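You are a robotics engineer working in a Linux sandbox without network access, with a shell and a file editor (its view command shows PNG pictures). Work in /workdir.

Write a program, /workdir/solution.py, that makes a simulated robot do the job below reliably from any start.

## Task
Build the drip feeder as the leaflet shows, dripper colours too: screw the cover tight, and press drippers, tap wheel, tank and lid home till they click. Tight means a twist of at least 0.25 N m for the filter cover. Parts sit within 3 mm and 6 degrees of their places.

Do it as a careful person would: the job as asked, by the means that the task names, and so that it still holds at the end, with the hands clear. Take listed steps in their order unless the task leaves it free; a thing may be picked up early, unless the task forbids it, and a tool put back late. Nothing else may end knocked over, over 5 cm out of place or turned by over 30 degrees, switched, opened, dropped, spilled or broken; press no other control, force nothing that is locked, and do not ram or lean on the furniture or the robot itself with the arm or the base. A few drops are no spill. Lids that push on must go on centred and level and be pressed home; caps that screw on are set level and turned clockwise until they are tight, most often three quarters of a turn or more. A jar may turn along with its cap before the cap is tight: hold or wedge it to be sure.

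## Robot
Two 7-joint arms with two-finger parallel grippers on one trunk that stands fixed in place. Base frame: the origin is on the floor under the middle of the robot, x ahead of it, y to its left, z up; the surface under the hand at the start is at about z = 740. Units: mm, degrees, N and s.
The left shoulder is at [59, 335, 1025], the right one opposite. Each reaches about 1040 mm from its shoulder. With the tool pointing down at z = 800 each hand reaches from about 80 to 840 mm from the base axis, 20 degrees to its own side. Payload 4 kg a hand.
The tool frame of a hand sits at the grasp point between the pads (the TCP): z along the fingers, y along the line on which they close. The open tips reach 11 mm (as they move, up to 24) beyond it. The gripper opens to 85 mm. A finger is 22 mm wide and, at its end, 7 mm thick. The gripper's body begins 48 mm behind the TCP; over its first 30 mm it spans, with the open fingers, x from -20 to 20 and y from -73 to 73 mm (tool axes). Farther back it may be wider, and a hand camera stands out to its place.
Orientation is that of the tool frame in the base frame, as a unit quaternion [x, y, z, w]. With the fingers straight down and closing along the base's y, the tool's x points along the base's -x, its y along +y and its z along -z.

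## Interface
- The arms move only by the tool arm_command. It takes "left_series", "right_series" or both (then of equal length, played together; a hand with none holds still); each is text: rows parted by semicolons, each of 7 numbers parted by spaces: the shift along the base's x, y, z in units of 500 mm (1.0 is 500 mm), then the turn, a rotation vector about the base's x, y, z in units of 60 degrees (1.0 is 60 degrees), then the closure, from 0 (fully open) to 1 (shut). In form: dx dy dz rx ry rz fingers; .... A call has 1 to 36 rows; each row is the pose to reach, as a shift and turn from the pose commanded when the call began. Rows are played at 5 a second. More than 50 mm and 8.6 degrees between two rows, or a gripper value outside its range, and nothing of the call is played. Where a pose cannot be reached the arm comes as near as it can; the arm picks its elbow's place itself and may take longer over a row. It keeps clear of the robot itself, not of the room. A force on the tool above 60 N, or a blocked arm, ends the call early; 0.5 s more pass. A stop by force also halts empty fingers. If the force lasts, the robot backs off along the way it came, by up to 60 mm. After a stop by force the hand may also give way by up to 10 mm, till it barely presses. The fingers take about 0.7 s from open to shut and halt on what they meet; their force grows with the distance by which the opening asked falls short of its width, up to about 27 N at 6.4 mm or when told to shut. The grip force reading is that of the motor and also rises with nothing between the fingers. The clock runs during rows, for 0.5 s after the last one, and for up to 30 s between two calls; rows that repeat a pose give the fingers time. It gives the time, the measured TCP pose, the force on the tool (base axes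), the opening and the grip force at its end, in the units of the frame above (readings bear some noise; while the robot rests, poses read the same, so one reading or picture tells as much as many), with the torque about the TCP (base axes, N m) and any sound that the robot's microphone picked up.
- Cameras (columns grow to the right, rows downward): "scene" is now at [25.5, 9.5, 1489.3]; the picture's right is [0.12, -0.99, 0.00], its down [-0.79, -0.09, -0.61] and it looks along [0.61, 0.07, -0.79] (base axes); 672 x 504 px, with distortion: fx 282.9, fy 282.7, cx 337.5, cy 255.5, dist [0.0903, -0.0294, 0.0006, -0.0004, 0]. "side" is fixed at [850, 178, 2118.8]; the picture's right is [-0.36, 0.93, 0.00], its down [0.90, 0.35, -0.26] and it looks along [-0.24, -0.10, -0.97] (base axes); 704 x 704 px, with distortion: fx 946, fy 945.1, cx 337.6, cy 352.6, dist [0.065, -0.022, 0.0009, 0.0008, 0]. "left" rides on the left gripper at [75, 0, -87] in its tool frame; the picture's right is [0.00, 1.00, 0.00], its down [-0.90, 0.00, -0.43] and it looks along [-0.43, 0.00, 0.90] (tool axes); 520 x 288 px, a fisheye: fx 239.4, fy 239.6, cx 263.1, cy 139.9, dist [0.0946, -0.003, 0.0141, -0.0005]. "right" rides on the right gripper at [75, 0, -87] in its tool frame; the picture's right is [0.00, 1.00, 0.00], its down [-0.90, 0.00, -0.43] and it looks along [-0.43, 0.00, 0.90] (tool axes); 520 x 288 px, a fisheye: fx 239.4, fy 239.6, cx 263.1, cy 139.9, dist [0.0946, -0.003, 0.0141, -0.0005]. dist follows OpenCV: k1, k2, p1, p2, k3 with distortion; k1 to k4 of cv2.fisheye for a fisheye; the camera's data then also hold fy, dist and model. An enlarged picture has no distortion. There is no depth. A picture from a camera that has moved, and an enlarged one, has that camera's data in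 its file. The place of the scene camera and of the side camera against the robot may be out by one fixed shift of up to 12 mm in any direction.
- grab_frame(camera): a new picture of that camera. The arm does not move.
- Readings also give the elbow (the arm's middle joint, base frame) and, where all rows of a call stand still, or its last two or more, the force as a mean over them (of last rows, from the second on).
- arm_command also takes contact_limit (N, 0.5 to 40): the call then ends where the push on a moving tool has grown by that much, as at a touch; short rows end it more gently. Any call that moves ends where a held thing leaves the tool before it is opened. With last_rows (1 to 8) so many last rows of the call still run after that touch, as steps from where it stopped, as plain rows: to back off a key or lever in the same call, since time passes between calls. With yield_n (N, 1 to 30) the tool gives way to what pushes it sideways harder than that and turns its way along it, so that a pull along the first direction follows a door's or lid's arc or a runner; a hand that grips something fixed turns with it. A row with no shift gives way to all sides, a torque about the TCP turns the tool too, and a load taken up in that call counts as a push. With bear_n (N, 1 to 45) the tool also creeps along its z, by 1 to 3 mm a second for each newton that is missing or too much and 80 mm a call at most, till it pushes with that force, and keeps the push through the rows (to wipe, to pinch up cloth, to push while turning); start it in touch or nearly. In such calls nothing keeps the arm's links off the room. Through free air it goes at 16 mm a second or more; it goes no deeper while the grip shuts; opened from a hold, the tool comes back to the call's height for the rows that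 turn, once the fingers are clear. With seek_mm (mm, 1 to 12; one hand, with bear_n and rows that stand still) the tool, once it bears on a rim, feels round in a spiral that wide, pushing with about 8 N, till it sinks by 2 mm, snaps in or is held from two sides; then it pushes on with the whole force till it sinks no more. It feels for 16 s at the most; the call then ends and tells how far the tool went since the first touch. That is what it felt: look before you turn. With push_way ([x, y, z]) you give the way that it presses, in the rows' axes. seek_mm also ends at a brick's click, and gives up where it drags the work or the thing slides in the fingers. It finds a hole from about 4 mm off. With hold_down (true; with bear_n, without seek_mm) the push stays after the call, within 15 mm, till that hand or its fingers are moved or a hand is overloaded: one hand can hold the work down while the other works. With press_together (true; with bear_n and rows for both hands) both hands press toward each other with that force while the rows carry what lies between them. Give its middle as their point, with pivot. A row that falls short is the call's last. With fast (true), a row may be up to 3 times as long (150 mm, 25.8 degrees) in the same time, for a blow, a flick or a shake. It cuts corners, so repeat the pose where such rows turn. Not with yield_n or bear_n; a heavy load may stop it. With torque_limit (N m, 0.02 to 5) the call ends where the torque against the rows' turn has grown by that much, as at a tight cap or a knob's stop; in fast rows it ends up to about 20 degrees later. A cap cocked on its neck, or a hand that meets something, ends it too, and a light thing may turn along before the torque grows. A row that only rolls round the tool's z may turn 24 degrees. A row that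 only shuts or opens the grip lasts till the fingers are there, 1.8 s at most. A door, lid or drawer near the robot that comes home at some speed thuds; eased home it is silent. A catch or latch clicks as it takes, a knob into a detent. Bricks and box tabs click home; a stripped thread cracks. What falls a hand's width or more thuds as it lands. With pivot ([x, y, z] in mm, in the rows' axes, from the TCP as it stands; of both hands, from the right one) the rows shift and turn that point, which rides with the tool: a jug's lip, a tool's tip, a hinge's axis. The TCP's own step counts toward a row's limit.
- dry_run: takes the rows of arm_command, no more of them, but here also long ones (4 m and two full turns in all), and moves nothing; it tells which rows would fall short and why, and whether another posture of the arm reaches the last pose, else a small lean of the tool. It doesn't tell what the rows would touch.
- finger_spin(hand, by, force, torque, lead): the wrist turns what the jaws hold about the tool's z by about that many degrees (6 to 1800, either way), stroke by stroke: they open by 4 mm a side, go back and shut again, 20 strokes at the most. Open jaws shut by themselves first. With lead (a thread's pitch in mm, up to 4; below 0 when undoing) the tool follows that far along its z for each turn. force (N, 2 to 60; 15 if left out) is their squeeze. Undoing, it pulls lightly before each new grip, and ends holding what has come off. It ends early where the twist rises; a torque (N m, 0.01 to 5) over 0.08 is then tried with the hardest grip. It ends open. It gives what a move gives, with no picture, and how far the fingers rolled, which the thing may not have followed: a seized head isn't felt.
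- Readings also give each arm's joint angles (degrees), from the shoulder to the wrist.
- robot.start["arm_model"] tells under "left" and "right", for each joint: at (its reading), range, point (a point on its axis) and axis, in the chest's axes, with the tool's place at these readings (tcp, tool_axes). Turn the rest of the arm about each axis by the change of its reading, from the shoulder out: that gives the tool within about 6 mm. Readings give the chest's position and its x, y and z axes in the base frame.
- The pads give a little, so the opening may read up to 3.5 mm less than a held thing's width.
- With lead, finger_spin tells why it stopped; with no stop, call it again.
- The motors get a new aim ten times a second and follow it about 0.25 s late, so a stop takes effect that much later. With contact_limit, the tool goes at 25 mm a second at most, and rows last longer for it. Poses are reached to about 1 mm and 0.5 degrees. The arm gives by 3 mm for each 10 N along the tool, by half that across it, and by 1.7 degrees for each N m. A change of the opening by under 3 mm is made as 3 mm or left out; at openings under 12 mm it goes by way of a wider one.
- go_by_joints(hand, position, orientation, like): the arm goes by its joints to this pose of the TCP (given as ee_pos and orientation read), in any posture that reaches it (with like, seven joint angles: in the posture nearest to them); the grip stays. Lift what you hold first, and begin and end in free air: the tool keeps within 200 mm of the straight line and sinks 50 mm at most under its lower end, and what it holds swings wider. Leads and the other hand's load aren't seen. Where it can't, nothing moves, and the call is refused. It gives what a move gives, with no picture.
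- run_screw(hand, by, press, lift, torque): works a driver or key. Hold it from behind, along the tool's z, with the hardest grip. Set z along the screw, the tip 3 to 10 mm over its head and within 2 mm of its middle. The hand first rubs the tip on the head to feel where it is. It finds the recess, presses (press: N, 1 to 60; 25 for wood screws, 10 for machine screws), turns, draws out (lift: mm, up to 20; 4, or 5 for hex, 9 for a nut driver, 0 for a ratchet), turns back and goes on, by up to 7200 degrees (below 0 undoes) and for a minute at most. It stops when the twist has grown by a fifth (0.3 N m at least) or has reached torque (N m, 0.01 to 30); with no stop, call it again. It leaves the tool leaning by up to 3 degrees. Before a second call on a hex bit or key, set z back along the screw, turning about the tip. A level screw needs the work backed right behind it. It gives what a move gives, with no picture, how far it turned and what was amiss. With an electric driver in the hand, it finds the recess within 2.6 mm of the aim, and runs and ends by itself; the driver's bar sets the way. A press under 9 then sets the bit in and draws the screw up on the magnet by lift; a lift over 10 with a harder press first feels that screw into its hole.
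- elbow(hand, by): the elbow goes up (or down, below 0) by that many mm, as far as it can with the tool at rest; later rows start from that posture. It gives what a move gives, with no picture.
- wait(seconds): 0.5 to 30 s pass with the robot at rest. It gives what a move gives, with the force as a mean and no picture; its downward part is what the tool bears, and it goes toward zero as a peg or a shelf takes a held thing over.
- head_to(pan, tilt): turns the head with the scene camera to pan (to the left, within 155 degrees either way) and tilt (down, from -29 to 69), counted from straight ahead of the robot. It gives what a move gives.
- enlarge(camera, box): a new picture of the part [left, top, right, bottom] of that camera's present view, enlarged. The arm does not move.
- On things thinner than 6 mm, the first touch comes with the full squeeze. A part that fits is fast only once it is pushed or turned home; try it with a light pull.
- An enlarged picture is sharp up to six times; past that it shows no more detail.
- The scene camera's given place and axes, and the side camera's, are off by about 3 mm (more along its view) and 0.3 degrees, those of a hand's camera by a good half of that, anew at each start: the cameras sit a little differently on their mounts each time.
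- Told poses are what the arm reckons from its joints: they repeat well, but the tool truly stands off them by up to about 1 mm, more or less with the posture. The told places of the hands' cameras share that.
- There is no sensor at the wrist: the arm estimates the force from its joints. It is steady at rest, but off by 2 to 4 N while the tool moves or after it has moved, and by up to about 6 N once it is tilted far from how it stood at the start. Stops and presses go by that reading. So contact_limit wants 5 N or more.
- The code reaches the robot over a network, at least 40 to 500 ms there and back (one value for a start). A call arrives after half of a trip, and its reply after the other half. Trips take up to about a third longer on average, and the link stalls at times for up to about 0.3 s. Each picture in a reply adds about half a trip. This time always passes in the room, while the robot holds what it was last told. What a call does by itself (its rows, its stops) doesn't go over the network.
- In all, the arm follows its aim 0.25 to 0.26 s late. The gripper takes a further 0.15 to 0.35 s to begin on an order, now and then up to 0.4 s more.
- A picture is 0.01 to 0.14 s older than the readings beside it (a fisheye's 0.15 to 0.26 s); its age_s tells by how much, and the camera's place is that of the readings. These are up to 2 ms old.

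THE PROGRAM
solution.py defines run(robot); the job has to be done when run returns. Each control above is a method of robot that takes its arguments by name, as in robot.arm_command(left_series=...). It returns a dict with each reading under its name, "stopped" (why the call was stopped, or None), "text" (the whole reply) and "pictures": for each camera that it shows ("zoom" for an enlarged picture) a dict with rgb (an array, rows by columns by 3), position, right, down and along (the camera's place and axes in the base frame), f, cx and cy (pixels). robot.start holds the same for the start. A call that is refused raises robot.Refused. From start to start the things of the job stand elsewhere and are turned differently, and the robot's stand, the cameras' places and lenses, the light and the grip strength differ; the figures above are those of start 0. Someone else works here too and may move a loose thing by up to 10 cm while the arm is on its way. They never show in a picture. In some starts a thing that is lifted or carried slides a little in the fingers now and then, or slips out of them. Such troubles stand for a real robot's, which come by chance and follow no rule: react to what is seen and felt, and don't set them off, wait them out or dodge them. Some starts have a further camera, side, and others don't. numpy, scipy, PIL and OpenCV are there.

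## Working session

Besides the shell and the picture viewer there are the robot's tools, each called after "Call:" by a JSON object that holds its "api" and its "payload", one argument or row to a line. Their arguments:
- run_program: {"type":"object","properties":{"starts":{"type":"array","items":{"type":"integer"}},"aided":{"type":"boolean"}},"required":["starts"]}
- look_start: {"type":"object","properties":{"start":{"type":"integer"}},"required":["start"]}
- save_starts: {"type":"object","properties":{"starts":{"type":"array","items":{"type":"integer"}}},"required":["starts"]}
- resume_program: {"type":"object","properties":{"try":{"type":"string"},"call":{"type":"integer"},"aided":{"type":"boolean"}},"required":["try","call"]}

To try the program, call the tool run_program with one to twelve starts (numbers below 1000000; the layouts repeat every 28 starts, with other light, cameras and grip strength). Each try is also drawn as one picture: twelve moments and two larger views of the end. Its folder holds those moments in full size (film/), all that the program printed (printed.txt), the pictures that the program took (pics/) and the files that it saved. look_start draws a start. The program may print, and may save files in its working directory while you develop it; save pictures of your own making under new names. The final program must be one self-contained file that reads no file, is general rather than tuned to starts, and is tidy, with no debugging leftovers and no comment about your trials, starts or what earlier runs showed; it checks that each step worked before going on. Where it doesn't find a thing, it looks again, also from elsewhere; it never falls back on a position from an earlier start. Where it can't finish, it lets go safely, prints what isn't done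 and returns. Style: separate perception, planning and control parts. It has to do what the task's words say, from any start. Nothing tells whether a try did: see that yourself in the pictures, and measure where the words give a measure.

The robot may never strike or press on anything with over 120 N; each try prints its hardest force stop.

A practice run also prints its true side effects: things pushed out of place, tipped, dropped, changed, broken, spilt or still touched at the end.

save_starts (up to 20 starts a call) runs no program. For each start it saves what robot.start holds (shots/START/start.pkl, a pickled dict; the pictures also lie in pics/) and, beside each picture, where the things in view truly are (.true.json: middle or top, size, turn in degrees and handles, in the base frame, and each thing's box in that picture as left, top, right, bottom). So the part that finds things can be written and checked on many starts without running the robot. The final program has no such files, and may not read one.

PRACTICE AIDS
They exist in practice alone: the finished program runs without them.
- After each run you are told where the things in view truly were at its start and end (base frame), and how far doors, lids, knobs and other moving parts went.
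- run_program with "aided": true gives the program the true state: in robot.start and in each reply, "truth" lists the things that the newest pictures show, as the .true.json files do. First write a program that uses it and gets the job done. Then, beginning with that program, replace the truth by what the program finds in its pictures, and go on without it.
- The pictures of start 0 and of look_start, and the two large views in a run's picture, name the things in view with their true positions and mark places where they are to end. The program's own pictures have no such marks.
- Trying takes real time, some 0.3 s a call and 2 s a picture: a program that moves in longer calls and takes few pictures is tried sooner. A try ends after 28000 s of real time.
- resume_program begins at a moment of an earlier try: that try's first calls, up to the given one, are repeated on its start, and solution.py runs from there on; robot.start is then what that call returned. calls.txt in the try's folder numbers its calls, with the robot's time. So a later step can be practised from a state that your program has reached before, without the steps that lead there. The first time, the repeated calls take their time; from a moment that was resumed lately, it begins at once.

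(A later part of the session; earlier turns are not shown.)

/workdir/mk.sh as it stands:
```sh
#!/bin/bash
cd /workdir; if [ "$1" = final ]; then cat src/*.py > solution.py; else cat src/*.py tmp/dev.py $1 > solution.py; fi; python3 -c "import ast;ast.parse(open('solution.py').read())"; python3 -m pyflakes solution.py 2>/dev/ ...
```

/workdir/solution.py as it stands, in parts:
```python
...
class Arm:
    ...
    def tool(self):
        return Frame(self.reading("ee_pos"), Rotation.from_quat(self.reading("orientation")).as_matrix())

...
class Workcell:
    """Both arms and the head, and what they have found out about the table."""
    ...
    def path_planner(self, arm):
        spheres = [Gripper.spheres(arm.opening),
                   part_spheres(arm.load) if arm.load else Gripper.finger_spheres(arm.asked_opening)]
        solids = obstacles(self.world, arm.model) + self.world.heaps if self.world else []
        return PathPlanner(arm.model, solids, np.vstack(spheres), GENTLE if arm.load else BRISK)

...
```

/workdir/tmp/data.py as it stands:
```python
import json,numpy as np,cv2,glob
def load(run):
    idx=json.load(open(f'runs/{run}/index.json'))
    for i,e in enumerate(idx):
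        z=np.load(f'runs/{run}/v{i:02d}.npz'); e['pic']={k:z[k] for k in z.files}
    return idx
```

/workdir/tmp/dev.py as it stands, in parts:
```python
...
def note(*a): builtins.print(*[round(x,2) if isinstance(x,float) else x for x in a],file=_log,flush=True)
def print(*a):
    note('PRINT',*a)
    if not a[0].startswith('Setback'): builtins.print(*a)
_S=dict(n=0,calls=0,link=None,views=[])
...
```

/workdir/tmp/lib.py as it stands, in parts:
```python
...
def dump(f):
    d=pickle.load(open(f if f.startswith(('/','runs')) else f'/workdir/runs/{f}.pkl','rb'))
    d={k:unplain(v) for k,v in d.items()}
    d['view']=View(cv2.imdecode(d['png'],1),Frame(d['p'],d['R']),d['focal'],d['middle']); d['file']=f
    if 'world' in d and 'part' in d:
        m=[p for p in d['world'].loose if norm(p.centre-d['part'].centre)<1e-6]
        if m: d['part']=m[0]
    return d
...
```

View /workdir/runs/026_start221/film.png

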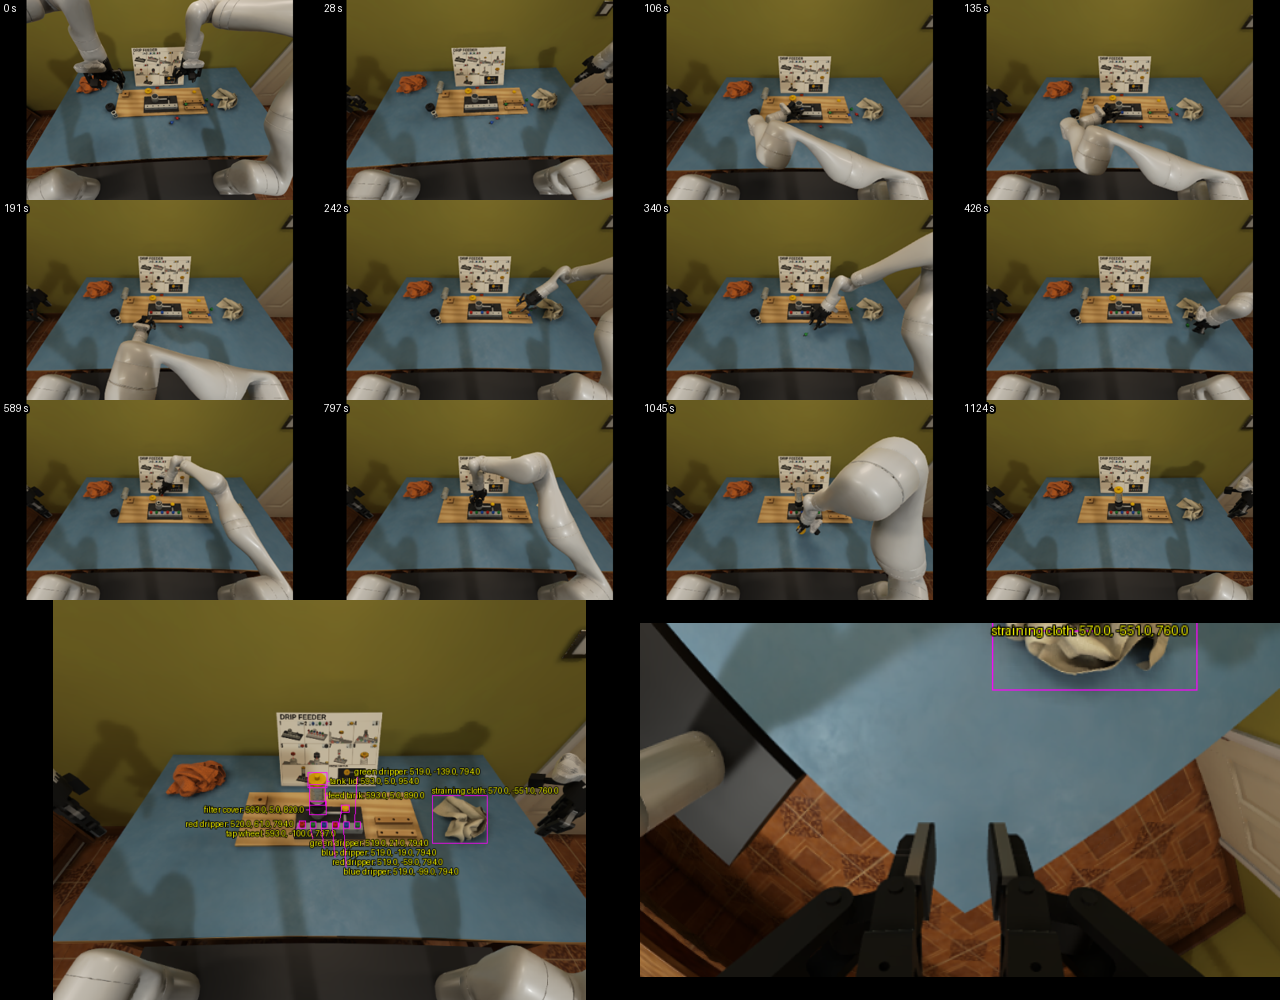

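```bash
cd /workdir && awk '$2>900 && $2<1060' runs/026_start221/calls.txt | tr '\n' ';' | fold -w 200; echo; cat src/d_kinematics.py; cat src/e2_grasps.py
```

```text
372 903.4 s dry_run;373 909.0 s arm_command;374 909.4 s dry_run;375 917.5 s arm_command;376 917.8 s dry_run;377 921.3 s arm_command;378 921.7 s enlarge;379 924.7 s arm_command;380 926.2 s arm_command;
381 928.7 s arm_command;382 930.6 s arm_command;383 932.4 s arm_command;384 937.9 s enlarge;385 944.1 s enlarge;386 950.3 s enlarge;387 956.6 s enlarge;388 962.8 s enlarge;389 969.1 s enlarge;390 975.
2 s enlarge;391 981.4 s enlarge;392 987.1 s enlarge;393 992.7 s enlarge;394 998.6 s enlarge;395 1004.5 s enlarge;396 1010.5 s enlarge;397 1016.5 s enlarge;398 1022.7 s enlarge;399 1024.7 s dry_run;400
 1032.8 s arm_command;401 1033.2 s dry_run;402 1041.3 s arm_command;403 1041.7 s dry_run;404 1045.2 s arm_command;405 1047.2 s arm_command;406 1049.1 s arm_command;407 1051.4 s arm_command;408 1051.8 
s enlarge;409 1053.8 s dry_run;410 1058.8 s arm_command;411 1059.2 s enlarge;412 1059.8 s enlarge;


# ----------------------------------------------------------------------------------------
# Planning: arm kinematics
# ----------------------------------------------------------------------------------------

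class ArmModel:
    """Forward and inverse kinematics of one 7-joint arm (roll and pitch joints by turns)."""

    SWIVELS = np.arange(-10.0, 81.0, 15.0)   # elbow, outward from straight up
    BEST_SWIVEL = 30.0

    def __init__(self, model, chest):
        self.at = np.array(model["at"], float)
        self.limits = np.array(model["range"], float)
        self.points = chest.to_world(model["point"])
        self.axes = unit(np.array(model["axis"], float) @ chest.R.T)
        tool = Rotation.from_matrix(chest.R @ np.array(model["tool_axes"]).T).as_matrix()
        self.tool = Frame(chest.to_world(model["tcp"]), tool)
        tcp, axes, points, directions = (a[0] for a in self.forward(np.zeros((1, 7))))
        self.signs = np.sign(directions[:, 1] + directions[:, 2])
        self.zero_axes = axes
        self.shoulder = vec(*points[0, :2], points[1, 2])
        self.upper, self.fore = points[3, 2] - points[1, 2], points[5, 2] - points[3, 2]
        self.hand = tcp[2] - points[5, 2]
        self.side = np.sign(self.shoulder[1])

    def forward(self, joints):
        """TCP, tool axes, joint points and joint axes for a stack of postures."""
        R = np.tile(np.eye(3), (len(joints), 1, 1))
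        shift = np.zeros((len(joints), 3))
        points, directions = [], []
        for i in range(7):
            points.append(R @ self.points[i] + shift)
            directions.append(R @ self.axes[i])
            R = R @ turn(self.axes[i], joints[:, i] - self.at[i])
            shift = points[-1] - R @ self.points[i]
        return R @ self.tool.p + shift, R @ self.tool.R, np.stack(points, 1), np.stack(directions, 1)

    def forearm(self, joints):
        """The elbow's places, axes whose z runs from there to the wrist, and spheres that stand for the forearm."""
        _, _, points, directions = self.forward(joints)
        along = unit(points[:, 5] - points[:, 3])
        axes = np.stack([directions[:, 3], cross(along, directions[:, 3]), along], -1)
        return points[:, 3], axes, np.array([(0, 0, share * self.fore, 60) for share in (0, 0.25, 0.5, 0.75)])

    def postures(self, p, R):
        """Closed-form postures [pose, choice, joint] and their costs (infinite if out of range)."""
        span = (p - self.hand * R[:, :, 2] - self.shoulder)[:, None]
        length = norm(span)[..., None]
        along = span / length
        outward = self.side * unit(cross(UP, along))
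        upward = self.side * cross(along, outward)
        reach = (self.upper ** 2 - self.fore ** 2 + length ** 2) / (2 * length)
        radius = np.sqrt(np.maximum(self.upper ** 2 - reach ** 2, 1e-6))
        swivel = np.radians(self.SWIVELS)[None, :, None]
        elbow = reach * along + radius * (np.cos(swivel) * upward + np.sin(swivel) * outward)

        def roll_pitch(direction):
            roll = np.degrees(np.arctan2(direction[..., 1], direction[..., 0])).ravel()
            pitch = angle_between(direction, UP).ravel()
            return roll, pitch, turn(UP, roll) @ turn(Y, pitch)

        q1, q2, shoulder = roll_pitch(elbow)
        q3, q4, bend = roll_pitch(np.einsum("nji,nj->ni", shoulder, (span - elbow).reshape(-1, 3)))
        wanted = np.repeat(R @ self.zero_axes.T, len(self.SWIVELS), 0)
        rest = (shoulder @ bend).transpose(0, 2, 1) @ wanted
        q5, q6, wrist = roll_pitch(rest[:, :, 2])
        last = wrist.transpose(0, 2, 1) @ rest
        q7 = np.degrees(np.arctan2(last[:, 1, 0], last[:, 0, 0]))
        plain = np.stack([q1, q2, q3, q4, q5, q6, q7], -1).reshape(len(p), -1, 7)
        flipped = plain * vec(1, 1, 1, 1, 1, -1, 1) + vec(0, 0, 0, 0, 180, 0, 180)
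        joints = (np.concatenate([plain, flipped], 1) * self.signs + 180) % 360 - 180
        room = norm(span + vec(0, 2 * self.shoulder[1], 0))   # from the wrist to the other arm's shoulder
        costs = self.cost(joints, np.tile(self.SWIVELS, 2)) + np.clip(270 - room, 0, None) / 25
        return joints, np.where((length[..., 0] < self.upper + self.fore - 6) & (room > 190), costs, np.inf)

    def swivel(self, joints):
        _, _, _, elbow, _, wrist, _ = self.forward(joints[None])[2][0] - self.shoulder
        outward = self.side * unit(cross(UP, wrist))
        return np.degrees(np.arctan2(elbow @ outward, self.side * elbow @ cross(unit(wrist), outward)))

    def cost(self, joints, swivel):
        """Grows near joint limits, an upright upper arm, a straight wrist and an odd elbow."""
        margin = np.minimum(joints - self.limits[:, 0], self.limits[:, 1] - joints)
        cost = 2 * (np.clip(1 - margin / 30, 0, 1) ** 2).sum(-1)
        cost += 2 * np.clip(1 - np.abs(joints[..., [1, 5]]) / 30, 0, 1).sum(-1)
        cost += ((swivel - self.BEST_SWIVEL) / 45) ** 2 + 0.7 * (joints[..., 5] < 0)
        return np.where(margin.min(-1) > 7, cost, np.inf)

    def best_posture(self, frame, near):
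        """The best posture for a pose, seen from the posture `near`, and its cost."""
        joints, costs = (a[0] for a in self.postures(frame.p[None], frame.R[None]))
        best = (costs + np.abs(joints - near).max(1) / 150).argmin()
        return joints[best], costs[best]

    def follow(self, joints, frame):
        """The posture next to `joints` that puts the tool at the frame, or None. No joint may newly come to its end."""
        def at_end(posture):
            return (posture < self.limits[:, 0] + 2) | (posture > self.limits[:, 1] - 2)

        excused = at_end(joints)
        for _ in range(25):
            p, R, points, directions = (a[0] for a in self.forward(joints[None]))
            error = np.r_[frame.p - p, 300 * np.radians(rotvec(frame.R @ R.T))]
            if norm(error) < (3 if excused.any() else 0.3):
                return None if (at_end(joints) & ~excused).any() else joints
            jacobian = np.hstack([cross(directions, p - points), 300 * directions]).T
            step = jacobian.T @ np.linalg.solve(jacobian @ jacobian.T + 30 * np.eye(6), error)
            joints = joints + np.degrees(step) * min(1, 0.25 / max(np.abs(step).max(), 1e-9))
            joints = np.where(excused, np.clip(joints, *self.limits.T), joints)
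        return None


# ----------------------------------------------------------------------------------------
# Planning: grasps
# ----------------------------------------------------------------------------------------

STANDOFF = 70.0     # how far back from a grasp the hand stops to look
HOVER = 22.0        # how far above its mate's rim a part is held to be lined up
FINGER_ROOM = 3.0   # how far each finger opens to let go
GRAZE = 2.0         # fingers that come down to a part need that much less room beneath them
GIVE = 0.8          # and fingers that press it home need that much more
ROOMS = ((8.0, 0.0), (5.0, 0.5), (2.8, 1.5))   # gaps for the open fingers beside a part, and their costs
AZIMUTHS = np.arange(0.0, 360.0, 10.0)


@dataclass(eq=False)
class Holds:
    """Ways to hold a part by its sides, all with the same lean of the tool from the part's axis."""
    lean: float
    width: float
    middles: np.ndarray   # of the part, in the tool frame
    costs: np.ndarray

    def poses(self, part):
        """Tool places [hold, azimuth] and tool axes [azimuth], all round the part's axis."""
        R = np.array([*basis(part.axis), part.axis]).T @ turn(UP, AZIMUTHS) @ tool_axes(0.0, self.lean)
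        return part.centre - (R @ self.middles.T).transpose(2, 0, 1), R

    def only(self, chosen):
        return replace(self, middles=self.middles[chosen], costs=self.costs[chosen])


@dataclass
class Grasp:
    """Which arm takes a part and where, how wide it opens for it, and where it takes it to."""
    arm: object
    part: Part
    tool: Frame
    width: float
    opening: float
    goal: Frame
    seat: Part   # None if the part is only laid out in the open
    cost: float

    @property
    def standoff(self):
        return self.tool.shifted(-STANDOFF * self.tool.R[:, 2])


@cache
def list_holds(shape):
    """Holds with enough of the pads on the part and nothing else of the gripper near it, best first."""
    groups = {}
    leans = (-55.0, -45.0, -35.0, -24.0, -12.0, 0.0, 10.0, 20.0, 32.0, 45.0, 57.0, 67.0, 77.0, 87.0)
    for (low, high, band_cost), lean in itertools.product(FITTINGS[shape].bands, leans):
        width, axis = shape.width_at((low + high) / 2), turn(Y, -lean) @ -UP
        tip, spheres = Gripper.tip(width), Gripper.spheres(width + 4)
        for aside, depth in itertools.product((-7, -3.5, 0, 3.5, 7), (0.5, 2, 4, 6, 9, 13)):
            middle = vec(aside, 0, tip - depth) - axis * (low + high) / 2
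            line = middle + np.linspace(low, high, 24)[:, None] * axis
            contact = np.clip(np.minimum(11 - np.abs(line[:, 0]), tip - line[:, 2]) / 4, 0, 1).mean() * (high - low)
            solids = Part(shape, "", middle, axis).solids()
            if contact > 3 and clearance(solids, np.zeros((1, 3)), np.eye(3)[None], spheres)[0] > 1.2:
                cost = band_cost + 3 * shortfall(contact, min(high - low, 14)) + abs(aside) / 14
                groups.setdefault((lean, width), []).append((middle, cost + max(lean / 60, -lean / 30)))
    holds = [Holds(*key, *map(np.array, zip(*group))) for key, group in groups.items()]
    return sorted(holds, key=lambda group: group.costs.min())


def list_pinches(part):
    """Poses in which level fingers close on two opposite spots of a part: (cost, pose, width), best first."""
    rims = np.array(part.hulls()).reshape(-1, 2, 24, 3)
    points = np.vstack([(rims[:, 0] + share * (rims[:, 1] - rims[:, 0])).reshape(-1, 3)
                        for share in np.linspace(0, 1, 11)])
    pinches = []
    yaws = np.degrees(np.arctan2(part.axis[1], part.axis[0])) + np.arange(0.0, 360.0, 5.0)
    leans = 20.0, -20.0, 40.0, -40.0, 55.0, 68.0
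    for yaw, lean in [*itertools.product(yaws, [0.0]), *itertools.product(yaws[::2], leans)]:
        R = tool_axes(yaw, lean)
        local = (points - part.centre) @ R
        by_its_faces = abs(R[:, 1] @ part.axis) > 0.999
        for aside, depth in itertools.product((0, -4, 4, -7, 7), (3, 5, 7.5) + (-6,) * int(by_its_faces)):
            between = local[(np.abs(local[:, 0] - aside) < 11) & (local[:, 2] < depth)]
            if not len(between):
                continue
            low, high = (between[np.abs(between[:, 1] - end) < 0.3].mean(0)
                         for end in (between[:, 1].min(), between[:, 1].max()))
            width, middle, skew = high[1] - low[1], (low + high) / 2, angle_between(high - low, Y)
            overlap = min(min(11 - abs(spot[0] - aside), depth - spot[2]) for spot in (low, high))
            if 10 < width < 72 and skew < 55 and overlap > 1:
                cost = (skew / 10 + max(skew - 18, 0) / 4 + norm(middle[::2]) / 8 + 3 * shortfall(overlap, 5)
                        + abs(lean) / 40)
                place = part.centre + R @ vec(aside, middle[1], depth - Gripper.tip(width))
                pinches.append((cost, Frame(place, R), width))
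    return sorted(pinches, key=lambda pinch: pinch[0])


def resting_cost(shape, axis):
    """How far a part that is let go with its axis like this is from resting in a handy way."""
    tilt = angle_between(axis, UP)
    lying = np.abs(tilt - 90) / 15
    if shape.long:
        return lying if shape.peg else np.minimum(lying, (90 - np.abs(tilt - 90)) / 5)
    return np.where(tilt < 65, tilt / 15, 5 + np.maximum(tilt - 90, 0) / 4)


class GraspPlanner:
    """Weighs the ways in which one arm can move one part: by room for the hand, posture and the way to go.

    With `close`, the hand is at the part already and is to turn only a little.
    """

    def __init__(self, world, arm, part, close=False):
        self.world, self.arm, self.part, self.close = world, arm, part, close
        self.solids = obstacles(world, arm.model, without=part)

    def finger_costs(self, p, R, width, room):
        spheres = np.vstack([Gripper.finger_spheres(opening) for opening in (width, min(width + 2 * room, 85))])
        gaps, cloth = clearance(self.solids, p, R, spheres, 4.0), clearance(self.world.heaps, p, R, spheres, 8.0)
        return np.where(gaps > 0.7, 6 * shortfall(gaps, 3.5) ** 2 + np.minimum(3 * shortfall(cloth, 8), 9), np.inf)

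    def hand_costs(self, p, R, back, first):
        """Costs of reaching these poses and those `back` from them, and the postures that it takes.

        `first` tells that they are the next poses that the arm goes to.
        """
        gaps, cloth = (np.minimum(*(clearance(solids, one, R, Gripper.body_spheres(), 20.0) for one in (p, p + back)))
                       for solids in (self.solids, self.world.heaps))
        costs = np.where(gaps > 6, 3 * shortfall(gaps, 20) ** 2 + np.minimum(2 * shortfall(cloth, 20), 9), np.inf)
        for pose in self.world.shunned:
            costs += 2.5 * (norm(p - pose.p) < 30) * (turn_between(R, pose.R) < 25)
        (joints, there), (_, before) = self.arm.model.postures(p, R), self.arm.model.postures(p + back, R)
        worst = np.maximum(there, before) + first * np.abs(joints - self.arm.joints).max(-1) / 200
        if first and self.close:
            costs += turn_between(R, self.arm.tool.R) / 30
        return costs + worst.min(1), joints[np.arange(len(p)), worst.argmin(1)]

    def rate(self, p, R, back, width, rooms, first=False):
        """For tool places [hold, way] and axes [way]: costs, the best gaps for the fingers, and postures [way]."""
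        hand, joints = self.hand_costs(p.mean(0), R, back, first)
        costs, gaps = np.full(p.shape[:2], np.inf), np.zeros(p.shape[:2])
        holds, ways = np.nonzero(np.isfinite(hand) & np.ones((len(p), 1), bool))
        for room, extra in rooms[::-1]:
            if len(holds):
                cost = hand[ways] + extra + self.finger_costs(p[holds, ways], R[ways], width, room)
                better = cost < costs[holds, ways]
                holds, ways = holds[better], ways[better]
                costs[holds, ways], gaps[holds, ways] = cost[better], room
        return costs, gaps, joints

    def rate_taking(self, p, R, width):
        costs, gaps, joints = self.rate(p + GRAZE * UP, R, -STANDOFF * R[:, :, 2], width, ROOMS, first=True)
        return costs, np.minimum(width + 2 * gaps, 85), joints

    def rate_leaving(self, p, R, rise, width, first=False):
        costs, _, joints = self.rate(p, R, (rise + HOVER) * UP, width, [(FINGER_ROOM, 0.0)], first)
        return costs, joints

    def suits(self, R):
        """Which of these tool axes are worth weighing."""
        return turn_between(R, self.arm.tool.R) < 22 if self.close else R[..., 2, 2] < 0.2

    def fitting(self, bound):
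        """The best grasp that brings the part to its seat in one go, if it costs under `bound`."""
        part, fitting, best = self.part, FITTINGS[self.part.shape], None
        seat = next(seat for seat in self.world.seats if seat.kind == part.kind)
        ends = [part, replace(part, axis=-part.axis)] if part.shape is SCREEN else [part]
        for holds, part in itertools.product(list_holds(seat.shape), ends):
            if holds.costs.min() >= bound:
                break
            holds = holds.only(holds.costs < bound)
            p, R = holds.poses(part)
            ways = self.suits(R)
            if not ways.any():
                continue
            p, R = p[:, ways], R[ways]
            taking, openings, joints = self.rate_taking(p, R, holds.width)
            taking += holds.costs[:, None]
            chosen = np.flatnonzero(taking.min(1) < bound)
            if not len(chosen):
                continue
            goal_p, goal_R = holds.only(chosen).poses(seat)
            seating, goal_joints = self.rate_leaving(goal_p - GIVE * fitting.clicks * UP, goal_R, fitting.entry,
                                                     holds.width - 3 * fitting.soft)
            total = taking[chosen, :, None] + seating[:, None] + np.abs(joints[:, None] - goal_joints).max(-1) / 150
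            h, a, b = np.unravel_index(total.argmin(), total.shape)
            if total[h, a, b] < bound:
                bound = total[h, a, b]
                best = Grasp(self.arm, part, Frame(p[chosen[h], a], R[a]), holds.width, openings[chosen[h], a],
                             Frame(goal_p[h, b], goal_R[b]), seat, bound)
        return best

    def seating(self, home, seat):
        """The best of the poses that `home` gives when turned round the seat, or None if none has room."""
        spins = turn(UP, AZIMUTHS)
        p, R = seat.centre + spins @ (home.p - seat.centre), spins @ home.R
        costs, _ = self.rate_leaving(p[None], R, FITTINGS[seat.shape].entry, self.arm.opening, first=True)
        return Frame(p[costs.argmin()], R[costs.argmin()]) if np.isfinite(costs.min()) else None

    @cached_property
    def open_place(self):
        """The nearest spot on the bare table that has room all round and is in easy reach."""
        spots = [(x, y, TABLE_Z + 8) for x in range(360, 720, 15) for y in range(-480, 481, 15)]
        spots = np.array([spot for spot in spots if inset(self.world.table, spot) > 140], float)
        room = np.min([solid.distance(spots) for solid in self.solids[1:] + self.world.heaps], 0)
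        reach = norm((spots - self.arm.model.shoulder)[:, :2])
        costs = 12 * shortfall(room, self.part.shape.half + 45) + np.abs(reach - 450) / 150
        return spots[(costs + norm(spots - self.part.centre) / 200).argmin()]

    def laying(self, tool, joints, width):
        """The best pose in which to let go of the part, held as by `tool`, in the open, and its cost."""
        load, place = self.part.moved(tool.inverse()), self.open_place
        tipped = np.array([tool_axes(0.0, lean) for lean in np.arange(-48.0, 73.0, 12.0)])
        resting = resting_cost(load.shape, tipped @ load.axis)
        best = None, np.inf
        for i in np.argsort(resting):
            if resting[i] < best[1]:
                rise = 1.5 - ((np.vstack(load.hulls()) - load.centre) @ tipped[i].T)[:, 2].min()
                R = turn(UP, AZIMUTHS) @ tipped[i]
                p = vec(*place[:2], TABLE_Z + rise) - R @ load.centre
                p[:, 2] += max(1.5 - clearance(self.solids[:1], p[:1], R[:1], Gripper.finger_spheres(width))[0], 0)
                costs, postures = self.rate_leaving(p[None], R, 0, width)
                facing = R @ load.axis @ unit(self.arm.model.shoulder - place)
                costs = costs[0] + resting[i] + np.abs(joints - postures).max(-1) / 150 + 0.4 * (1 - facing)
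                if costs.min() < best[1]:
                    best = Frame(p[costs.argmin()], R[costs.argmin()]), costs.min()
        return best

    def shifting(self, bound):
        """The best grasp that takes the part out into the open and lays it down there, if it costs under `bound`."""
        best = None
        for cost, tool, width in list_pinches(self.part):
            p, R = tool.p[None], tool.R[None]
            if cost + 1 >= bound:
                break
            if not self.suits(tool.R) or np.isinf(self.finger_costs(p + GRAZE * UP, R, width, ROOMS[-1][0])):
                continue
            taking, openings, joints = self.rate_taking(p[None], R, width)
            cost += taking[0, 0]
            if cost + 1 < bound:
                goal, laying = self.laying(tool, joints[0], width)
                if cost + laying < bound:
                    bound = cost + laying
                    best = Grasp(self.arm, self.part, tool, width, openings[0, 0], goal, None, bound)
        return best


def pose_cost(world, arm, pose):
    """How hard it is for an empty hand to take a pose; infinite if it is out of reach or has no room."""
    return GraspPlanner(world, arm, None).hand_costs(pose.p[None], pose.R[None], 0 * UP, True)[0][0]


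def plan_overlooks(world, arms, point, distance):
    """Arms and poses from which a hand's camera looks out and down at a point, the easiest first."""
    axes = [(tool_axes(180.0, -lean), lean / 12) for lean in (0.0, 12.0, 24.0, 40.0)]
    stops = [(arm, Frame(point - R @ vec(-20, 0, distance), R), extra) for arm in arms for R, extra in axes]
    return [stop[:2] for stop in sorted(stops, key=lambda stop: pose_cost(world, *stop[:2]) + stop[2])[:3]]


def plan_inspection(world, arm, point):
    """The best pose from which a hand's camera sees a point aslant."""
    R = turn(UP, AZIMUTHS) @ tool_axes(0.0, -25.0)
    p = point - 85 * R[:, :, 2]
    costs, _ = GraspPlanner(world, arm, None).hand_costs(p, R, 0 * UP, True)
    return Frame(p[costs.argmin()], R[costs.argmin()])


def plan_screwing(world, arms, middle):
    """The best arm to screw down the cover with this middle, and its poses before and at it; or None."""
    R, best = turn(UP, AZIMUTHS) @ tool_axes(0.0), (np.inf, None)
    place = middle + (Gripper.tip(2 * COVER.radius) - 14) * UP
    for arm, lean in itertools.product(arms, (0.0, 12.0)):
        leaning = turn(unit(cross(place - arm.model.shoulder, UP)), lean)
        before = place + leaning @ UP * 55
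        planner = GraspPlanner(world, arm, None)
        costs = lean / 6 + sum(planner.hand_costs(np.tile(p, (len(R), 1)), axes, 0 * UP, True)[0]
                               for p, axes in ((place, R), (before, leaning @ R)))
        if costs.min() < best[0]:
            best = costs.min(), (arm, Frame(before, leaning @ R[costs.argmin()]), Frame(place, R[costs.argmin()]))
    return best[1]


def plan_next_grasp(world, arms, patience):
    """The best grasp towards the next step of the leaflet, or None.

    A part goes straight to its seat if that is easy, and else into the open first.
    `patience` tells how often that has been done in vain.
    """
    planners = [GraspPlanner(world, arm, part) for part in world.wanted() for arm in arms]
    for way, bound in ((GraspPlanner.fitting, 8.5 + 3 * patience), (GraspPlanner.shifting, 12),
                       (GraspPlanner.fitting, 25), (GraspPlanner.shifting, 35)):
        best = None
        for planner in planners:
            best = way(planner, best.cost if best else bound) or best
        if best:
            return best
    return None
```

```bash
cd /workdir && cat tmp/sim.py | head -120; cat tmp/lg.sh; cat tmp/limit.py
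```

```text
# offline kinematic sim: python3 tmp/sim.py seed start...
from lib import *
from multiprocessing import Pool
import traceback
cv2.setNumThreads(1)
HEAPS0=pickle.load(open('/workdir/tmp/worlds.pkl','rb'))[0][3]
def truth_world(st,rng):
    T=truth0(st); g=lambda n:[t for t in T if t['name']==n]
    fr=lambda t,z,dx=0: Frame(vec(t['centre'][0]+dx,t['centre'][1],z),turn(UP,t['yaw']+90.))
    w=World(table_of(vec(*g('plywood board')[0]['centre'])),Board(fr(g('plywood board')[0],750)),Feeder(fr(g('feeder base')[0],750)),Leaflet(fr(g('drip feeder leaflet')[0],740,-96) if g('drip feeder leaflet') else fr(g('plywood board')[0],740,174)))
    d=w.board.centre[:2]-(590,60)
    w.heaps=[Heap(h.origin+d,h.cell,h.outline_distance) for h in HEAPS0]
    for t in T:
        n=t['name']; sh=DRIPPER if 'dripper' in n else SH.get(n)
        if sh is None: continue
        opts=[Part(sh,COLOURS.get(sh) or n.split()[0],vec(*t['centre']),turn(UP,t['yaw']+90.*k)@turn(Y,float(t['tilt']))@UP) for k in rng.permutation(4)]
        def pen(p):
            pts=np.vstack(p.hulls()) if p.axis[2]<.97 else p.footing()
            return round(max(0,-1-min(s.distance(pts).min() for s in w.floors()+solids_of(w.loose))))
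        w.loose.append(min(opts,key=pen))
    cols=['red','green','blue','red','blue','green']
    w.seats=[Part(s,COLOURS.get(s) or cols[i],w.feeder.frame.to_world(pl),UP) for s,f in FITTINGS.items() for i,pl in enumerate(f.places)]
    return w
LIVE=False
def _pose(self,q):
    p,R,_,_=self.forward(q[None]); return Frame(p[0],R[0])
ArmModel.pose=_pose
class Live(list):
    def append(s,m): sys.stdout.write(f"{time.process_time():.0f} {m}\n"); sys.stdout.flush(); list.append(s,m)
class Fake:
    class Refused(Exception): pass
    def __init__(s,st):
        s.start=pickle.load(open(f'/workdir/shots/{st}/start.pkl','rb')); s.r={k:v for k,v in s.start.items() if k.startswith(('left','right'))}
        s.short=0; s.rows=0
    def go(s,k,real):
        for h in('left','right'):
            if h+'_series' not in k: continue
            arm=s.arms[h]; rows=np.array([r.split() for r in k[h+'_series'].split(';')],float); t=arm.tool; q=arm.joints; ok=True
            assert len(rows)<=36
            prev=t
            for r in rows:
                f=Frame(t.p+r[:3]*500,turns(r[3:6]*60)@t.R)
                assert norm(f.p-prev.p)<=50 and turn_between(f.R,prev.R)<=8.6,(norm(f.p-prev.p),turn_between(f.R,prev.R)); prev=f
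                n=arm.model.follow(q,f)
                if n is None: ok=False
                else: q,last=n,f
            if real:
                s.rows+=len(rows)
                if not ok: s.short+=1; s.log.append(f'SHORT in {[f.name for f in traceback.extract_stack()][-6:-4]} {q.round().astype(int)} {norm(f.p-arm.model.pose(q).p):.0f}')
                f=arm.model.pose(q); o=85.2*(1-rows[-1,6])
                s.r.update({h+'_ee_pos':f.p,h+'_orientation':Rotation.from_matrix(f.R).as_quat(),h+'_joint angles':q,h+'_opening':max(o,s.width if o<s.width-1 and (arm.load or s.closing) else 0)})
            return dict(s.r,stopped=None,text='' if ok else 'fall short')
    def arm_command(s,**k): return s.go(k,True)
    def wait(s,**k): return dict(text='')
    def dry_run(s,**k): return s.go(k,False)
def sim(a):
    seed,st=a; rng=np.random.default_rng(seed*100+st); t0=time.process_time()
    R=Fake(st); log=R.log=Live() if LIVE else []; R.width=0; R.closing=False
    B=Builder(R); C=B.cell; R.arms={a.name:a for a in C.arms}; W=truth_world(st,rng)
    def gb(): C.world=W; C.make_room()
    C.get_bearings=gb; C.survey=C.make_room; C.sweep=lambda:None
    def la(arm,part):
        C.world.forget(part); p=replace(part)
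        if part.centre[2]<775 and W.floor_under(part.centre[None],0)[0]==740 and not R.closing_ok:
            up=not part.shape.long and part.axis[2]>.42
            p=replace(p,axis=UP.copy() if up else unit(p.axis*(1-UP)) if p.axis[2]>-.8 else p.axis); p.centre=p.centre-UP*(np.vstack(p.hulls())[:,2].min()-740)
        C.world.loose.append(p); return p
    C.look_again=la; C.look_at_load=lambda arm,strict=1:None; C.look_at_seat=lambda arm,seat:seat.centre; C.track_feeder=lambda *a:None
    def insp(arm,seat,rise): C.travel(arm,plan_inspection(W,arm,seat.at(seat.shape.half+rise))); return replace(seat,centre=seat.at(rise)),True
    C.inspect=insp
    def ins(arm,home,f): arm.move(home.shifted(f.thread*UP),2.5); C.link.clicks+=f.clicks; return True
    B.insert=ins
    Arm.spin=lambda s,d,t,p:(1090*(d==1700),True)
    fe=B.fetch
    def fetch(g):
        R.width=g.width; R.closing=True; R.closing_ok=True
        log.append(f"{g.part.name[:6]}{'' if g.seat else '~'}{g.arm.name[0].upper()}{g.cost:.0f}")
        try: return fe(g)
        finally: R.closing=False; R.closing_ok=False
    B.fetch=fetch
    if not hasattr(PathPlanner,'_wp'): PathPlanner._wp=PathPlanner.waypoints
    def wp(s,*a): log.append('(via)'); return PathPlanner._wp(s,*a)
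    PathPlanner.waypoints=wp
    tr=C.travel
    def travel(arm,goal):
        state=(st,arm.name,arm.joints,arm.tool,goal,C.path_planner(arm))
        try: tr(arm,goal)
        except Trouble: pickle.dump(state,open(f'/workdir/tmp/fail_{seed}_{st}.pkl','wb')); raise
    C.travel=travel
    globals()['print']=lambda m:log.append('['+m+']')
    try: B.build()
    except Exception: log.append(traceback.format_exc())
    return f"{st:2d} {time.process_time()-t0:.0f}s rows {R.rows} "+' '.join(log).replace('Setback: ','').replace('[The drip feeder is built.]','OK')
if __name__=='__main__':
    for r in Pool(2).imap_unordered(sim,[(int(sys.argv[1]),int(s)) for s in sys.argv[2:] or range(28)]): sys.stdout.write(r[:900]+'\n'); sys.stdout.flush()
#!/bin/bash
# lg.sh run pattern before after
sed 's/stopped in row [0-9]* ([a-z]* hand): the force on the tool changed by as much as was asked; the commanded pose now lies on the row.s line, as far along as the tool got/LIM/g' /workdir/runs/$1/log.txt | grep -E -B${3:-0} -A${4:-0} "$2" | cut -c1-${5:-200}
# probe: drive the wrist into its limits, then see whether a travel gets out
def _b(self):
    cell=self.cell; cell.get_bearings(); self.ready=True
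    rng=np.random.default_rng(int(abs(cell.world.feeder.centre[0])*100))
    f=cell.world.feeder.centre; ok=bad=0
    for k in range(10):
        arm=cell.arms[k%2]
        pose=Frame(vec(f[0],f[1],900)+rng.uniform(-1,1,3)*(50,50,0),tool_axes(rng.uniform(0,360),rng.uniform(-15,30)*(k>3)))
        if not np.isfinite(pose_cost(cell.world,arm,pose)): continue
        try: cell.visit(arm,pose,70)
        except Trouble as e: note('PROBE visit',e); continue
        way=rng.choice([-1,1])
        for _ in range(3):
            t=arm.tool
            r=cell.link.call('arm_command',**arm.series([Frame(t.p,t.R@turn(UP,way*8.*i)) for i in range(1,21)]))
            if 'out of reach' in r['text']: break
        note('PROBE joints',arm.joints,arm.tool.p,arm.tool.R.round(4).tolist())
        t=time.process_time()
        try: cell.travel(arm,plan_inspection(cell.world,arm,vec(f[0],f[1],830))); ok+=1; note('PROBE ok',time.process_time()-t)
        except Trouble as e:
            bad+=1; note('PROBE FAIL',e)
            try: cell.park(arm); note('PROBE parked')
            except Trouble as e: note('PROBE STUCK'); break
    builtins.print('ok',ok,'bad',bad)
Builder.build=_b
```

```bash
cd /workdir && cat > tmp/noway.py <<'E'
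# probe: keep the planner's state whenever a travel finds no way
def _plain(o):
    if isinstance(o,(list,tuple)): return type(o)(_plain(x) for x in o)
    if type(o).__name__ in globals() and hasattr(o,'__dict__') and not isinstance(o,np.ndarray): return ('OBJ',type(o).__name__,{k:_plain(v) for k,v in o.__dict__.items()})
    return o
_tr=Workcell.travel
def _travel(self,arm,goal):
    try: _tr(self,arm,goal)
    except NoWay:
        _S['nw']=_S.get('nw',0)+1
        note('NOWAY',arm.joints,arm.tool.p,arm.tool.R.round(3).tolist(),'goal',goal.p,goal.R.round(2).tolist())
        try: pickle.dump(_plain((arm.joints,arm.tool,goal,self.path_planner(arm))),open(f"nw{_S['nw']}.pkl",'wb'))
        except Exception: note(traceback.format_exc())
        raise
Workcell.travel=_travel
E
./mk.sh tmp/noway.py; wc -l solution.py
```

```text
2671 solution.py
```

Call:
{"api": "run_program", "payload": {
  "starts": [221]
}}

```text
start 221: the program ran to its end; ended at 967 s after 393 calls; force stops 0; side effects: none; picture: runs/027_start221/film.png
truly, at the start (base frame, mm): filter screen middle [467.0, 285.0, 776.0], turned 90.0 degrees; orange seal middle [731.0, -18.0, 750.0], turned 168.0 degrees; filter cover middle [541.0, 337.0, 764.0], turned -75.0 degrees; feed tank middle [738.0, 291.0, 774.0], turned -46.0 degrees; tank lid middle [693.0, 59.0, 763.0], turned 93.0 degrees; tap wheel middle [664.0, -321.0, 757.0], turned -62.0 degrees; red dripper middle [533.0, -427.0, 750.0], turned -152.0 degrees; green dripper middle [540.0, -228.0, 760.0], turned 3.0 degrees; blue dripper middle [398.0, -106.0, 750.0], turned 20.0 degrees; red dripper middle [429.0, -150.0, 750.0], turned -107.0 degrees; blue dripper middle [523.0, -365.0, 760.0], turned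 139.0 degrees; green dripper middle [581.0, -402.0, 750.0], turned -31.0 degrees; feeder base middle [557.0, -40.0, 780.0], turned -90.0 degrees; plywood board middle [590.0, -40.0, 755.0], turned -90.0 degrees; drip feeder leaflet middle [860.0, -40.0, 873.0], turned -90.0 degrees
truly, at the end (base frame, mm): filter screen middle [593.0, 6.0, 792.0], turned 51.0 degrees; orange seal middle [592.0, 6.0, 819.0], turned 121.0 degrees; filter cover middle [593.0, 6.0, 820.0], turned -60.0 degrees; feed tank middle [593.0, 6.0, 890.0], turned -101.0 degrees; tank lid middle [593.0, 6.0, 954.0], turned 123.0 degrees; tap wheel middle [593.0, -99.0, 797.0], turned -54.0 degrees; red dripper middle [519.0, 61.0, 794.0], turned 171.0 degrees; green dripper middle [519.0, -139.0, 794.0], turned 110.0 degrees; blue dripper middle [519.0, -19.0, 794.0], turned 25.0 degrees; red dripper middle [519.0, -59.0, 794.0], turned -59.0 degrees; blue dripper middle [519.0, -99.0, 794.0], turned -85.0 degrees; green dripper middle [519.0, 21.0, 794.0], turned 65.0 degrees; straining cloth middle [570.0, -551.0, 760.0], its own corners [[536.0, -495.0, 741.0], [521.0, -595.0, 741.0], [592.0, -630.0, 741.0], [628.0, -455.0, 741.0]], 29% lying open
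The drip feeder is built.
```

```bash
cd /workdir && grep "==" runs/027_start221/log.txt | tail -3 | cut -c1-250; cat > solution.py <<'E'
import pickle
def run(robot):
    s={k:v for k,v in robot.start.items() if k!='pictures'}
    pickle.dump(s,open('state.pkl','wb'))
    print({k:v for k,v in s.items() if k.startswith('right')})
E
cat tmp/lib.py | head -30; ls shots | head -80 | tr '\n' ' '
```

```text
== filter cover fit right c1.1 at [540.9 337.6 764.5] ax [ 0.3  0.  -0.9] mid [ 0.3 -0.   9.3] open 74.6 z [ 0.2  0.3 -0.9] gz [ 0.1  0.3 -0.9] 1.4s
== feed tank fit right c1.7 at [738.6 291.8 771.5] ax [ 0.5 -0.  -0.8] mid [-5.3  0.  26.7] open 70.0 z [ 0.7  0.2 -0.6] gz [ 0.3  0.5 -0.8] 2.8s
== tank lid fit right c1.8 at [691.4  58.9 763. ] ax [ 0.2 -0.  -1. ] mid [-1.  -0.  26.3] open 34.0 z [ 0.1  0.2 -1. ] gz [ 0.   0.2 -1. ] 2.3s
import sys; sys.path.insert(0,'/workdir/tmp')
exec(compile(''.join(open(f).read() for f in sorted(__import__('glob').glob('/workdir/src/*.py'))),'/workdir/tmp/all.py','exec'))
open('/workdir/tmp/all.py','w').write(''.join(open(f).read() for f in sorted(__import__('glob').glob('/workdir/src/*.py'))))
from data import *; from mont import mont
import time
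np.set_printoptions(precision=2,suppress=True,linewidth=170)
def draw(view,things,blockers=(),im=None,z=1):
    if im is None:
        im=np.clip((view.rgb[:,:,::-1]/255.)**.8*255,0,255).astype(np.uint8)
        im=cv2.resize(im,None,fx=z,fy=z,interpolation=cv2.INTER_CUBIC)
    for t in things:
        px=view.project(unhidden(*t.outline(view.eye),view.eye,blockers)[0])
        for p in px: cv2.circle(im,tuple(np.round(((p+.5)*z-.5)*16).astype(int)),16,(255,0,255),-1,cv2.LINE_AA,4)
    return im
def tool_of(e,side): return Frame(vec(*e['read'][side+'_ee_pos']),Rotation.from_quat(e['read'][side+'_orientation']).as_matrix())
def views(run):
    idx=json.load(open(f'/workdir/runs/{run}/index.json'))
    for i,e in enumerate(idx):
        e['view']=View(cv2.imread(f'/workdir/runs/{run}/v{i:03d}.png')[:,:,::-1].copy(),Frame(vec(*e['p']),np.array(e['R'])),e['focal'],vec(*e['middle'])) if 'rgb' not in e else None
    return idx
def truth0(s):
    T={}
    for c in ('side','scene'):
        for t in json.load(open(f'/workdir/shots/{s%28}/pics/000_{c}.true.json'))['things']: T[t['name'],tuple(t.get('centre',()))]=t
    return list(T.values())
STARTS=[0,4,7,8,13,14,16,21]
import pickle,glob
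SH={s.name:s for s in SEARCH_ORDER}
def table_of(c): return c[:2]+np.array([(-410,-755),(390,-755),(390,755),(-410,755)],float)
def unplain(x):
0 1 10 1000 1001 1002 1003 1004 1005 1006 1007 1008 1009 1010 1011 1012 1013 1014 1015 1016 1017 1018 1019 11 12 13 14 15 16 17 18 19 2 20 21 22 23 24 25 26 27 3 4 5 6 7 8 9 
```

Call:
{"api": "resume_program", "payload": {
  "try": "026_start221",
  "call": 383
}}

```text
start 221: the program ran to its end; ended at 933 s after 0 calls; force stops 0; side effects: df lid is still touched; picture: runs/028_start221/film.png
truly, at the start (base frame, mm): filter screen middle [467.0, 285.0, 776.0], turned 90.0 degrees; orange seal middle [731.0, -18.0, 750.0], turned 168.0 degrees; filter cover middle [541.0, 337.0, 764.0], turned -75.0 degrees; feed tank middle [738.0, 291.0, 774.0], turned -46.0 degrees; tank lid middle [693.0, 59.0, 763.0], turned 93.0 degrees; tap wheel middle [664.0, -321.0, 757.0], turned -62.0 degrees; red dripper middle [533.0, -427.0, 750.0], turned -152.0 degrees; green dripper middle [540.0, -228.0, 760.0], turned 3.0 degrees; blue dripper middle [398.0, -106.0, 750.0], turned 20.0 degrees; red dripper middle [429.0, -150.0, 750.0], turned -107.0 degrees; blue dripper middle [523.0, -365.0, 760.0], turned 139.0 degrees; green dripper middle [581.0, -402.0, 750.0], turned -31.0 degrees; feeder base middle [557.0, -40.0, 780.0], turned -90.0 degrees; plywood board middle [590.0, -40.0, 755.0], turned -90.0 degrees; drip feeder leaflet middle [860.0, -40.0, 873.0], turned -90.0 degrees
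truly, at the end (base frame, mm): filter screen middle [593.0, 6.0, 792.0], turned 30.0 degrees; orange seal middle [594.0, 6.0, 819.0], turned -145.0 degrees; filter cover middle [593.0, 5.0, 820.0], turned -152.0 degrees; feed tank middle [593.0, 5.0, 890.0], turned -102.0 degrees; tank lid middle [693.0, 60.0, 813.0], turned 93.0 degrees; tap wheel middle [593.0, -100.0, 797.0], turned -53.0 degrees; red dripper middle [520.0, 61.0, 794.0], turned 170.0 degrees; green dripper middle [519.0, 21.0, 794.0], turned -56.0 degrees; blue dripper middle [519.0, -19.0, 794.0], turned 24.0 degrees; red dripper middle [519.0, -59.0, 794.0], turned -59.0 degrees; blue dripper middle [519.0, -99.0, 794.0], turned -85.0 degrees; green dripper middle [519.0, -139.0, 794.0], turned -170.0 degrees; plywood board middle [591.0, -40.0, 755.0], turned -90.0 degrees; drip feeder leaflet middle [860.0, -40.0, 873.0], turned -90.0 degrees; feeder base middle [558.0, -39.0, 780.0], turned -90.0 degrees
{'right_ee_pos': [692.3, 58.6, 839.2], 'right_orientation': [0.766, 0.638, 0.065, -0.054], 'right_wrist_force': [0.0, 0.2, 0.6], 'right_torque': [0.17, 0.17, -0.09], 'right_opening': 17.6, 'right_grasp_force': 25.5, 'right_joint angles': [25.5, 70.7, -15.7, 24.3, 7.5, 79.4, 48.6], 'right_elbow': [420.0, -164.3, 1165.0], "right joints allow a turn about the tool's z of": [230.0, -130.0]}
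```

```bash
cd /workdir && ./mk.sh final; md5sum solution.py
```

```text
2371e615c10ce264cc472160ec925e13  solution.py
```

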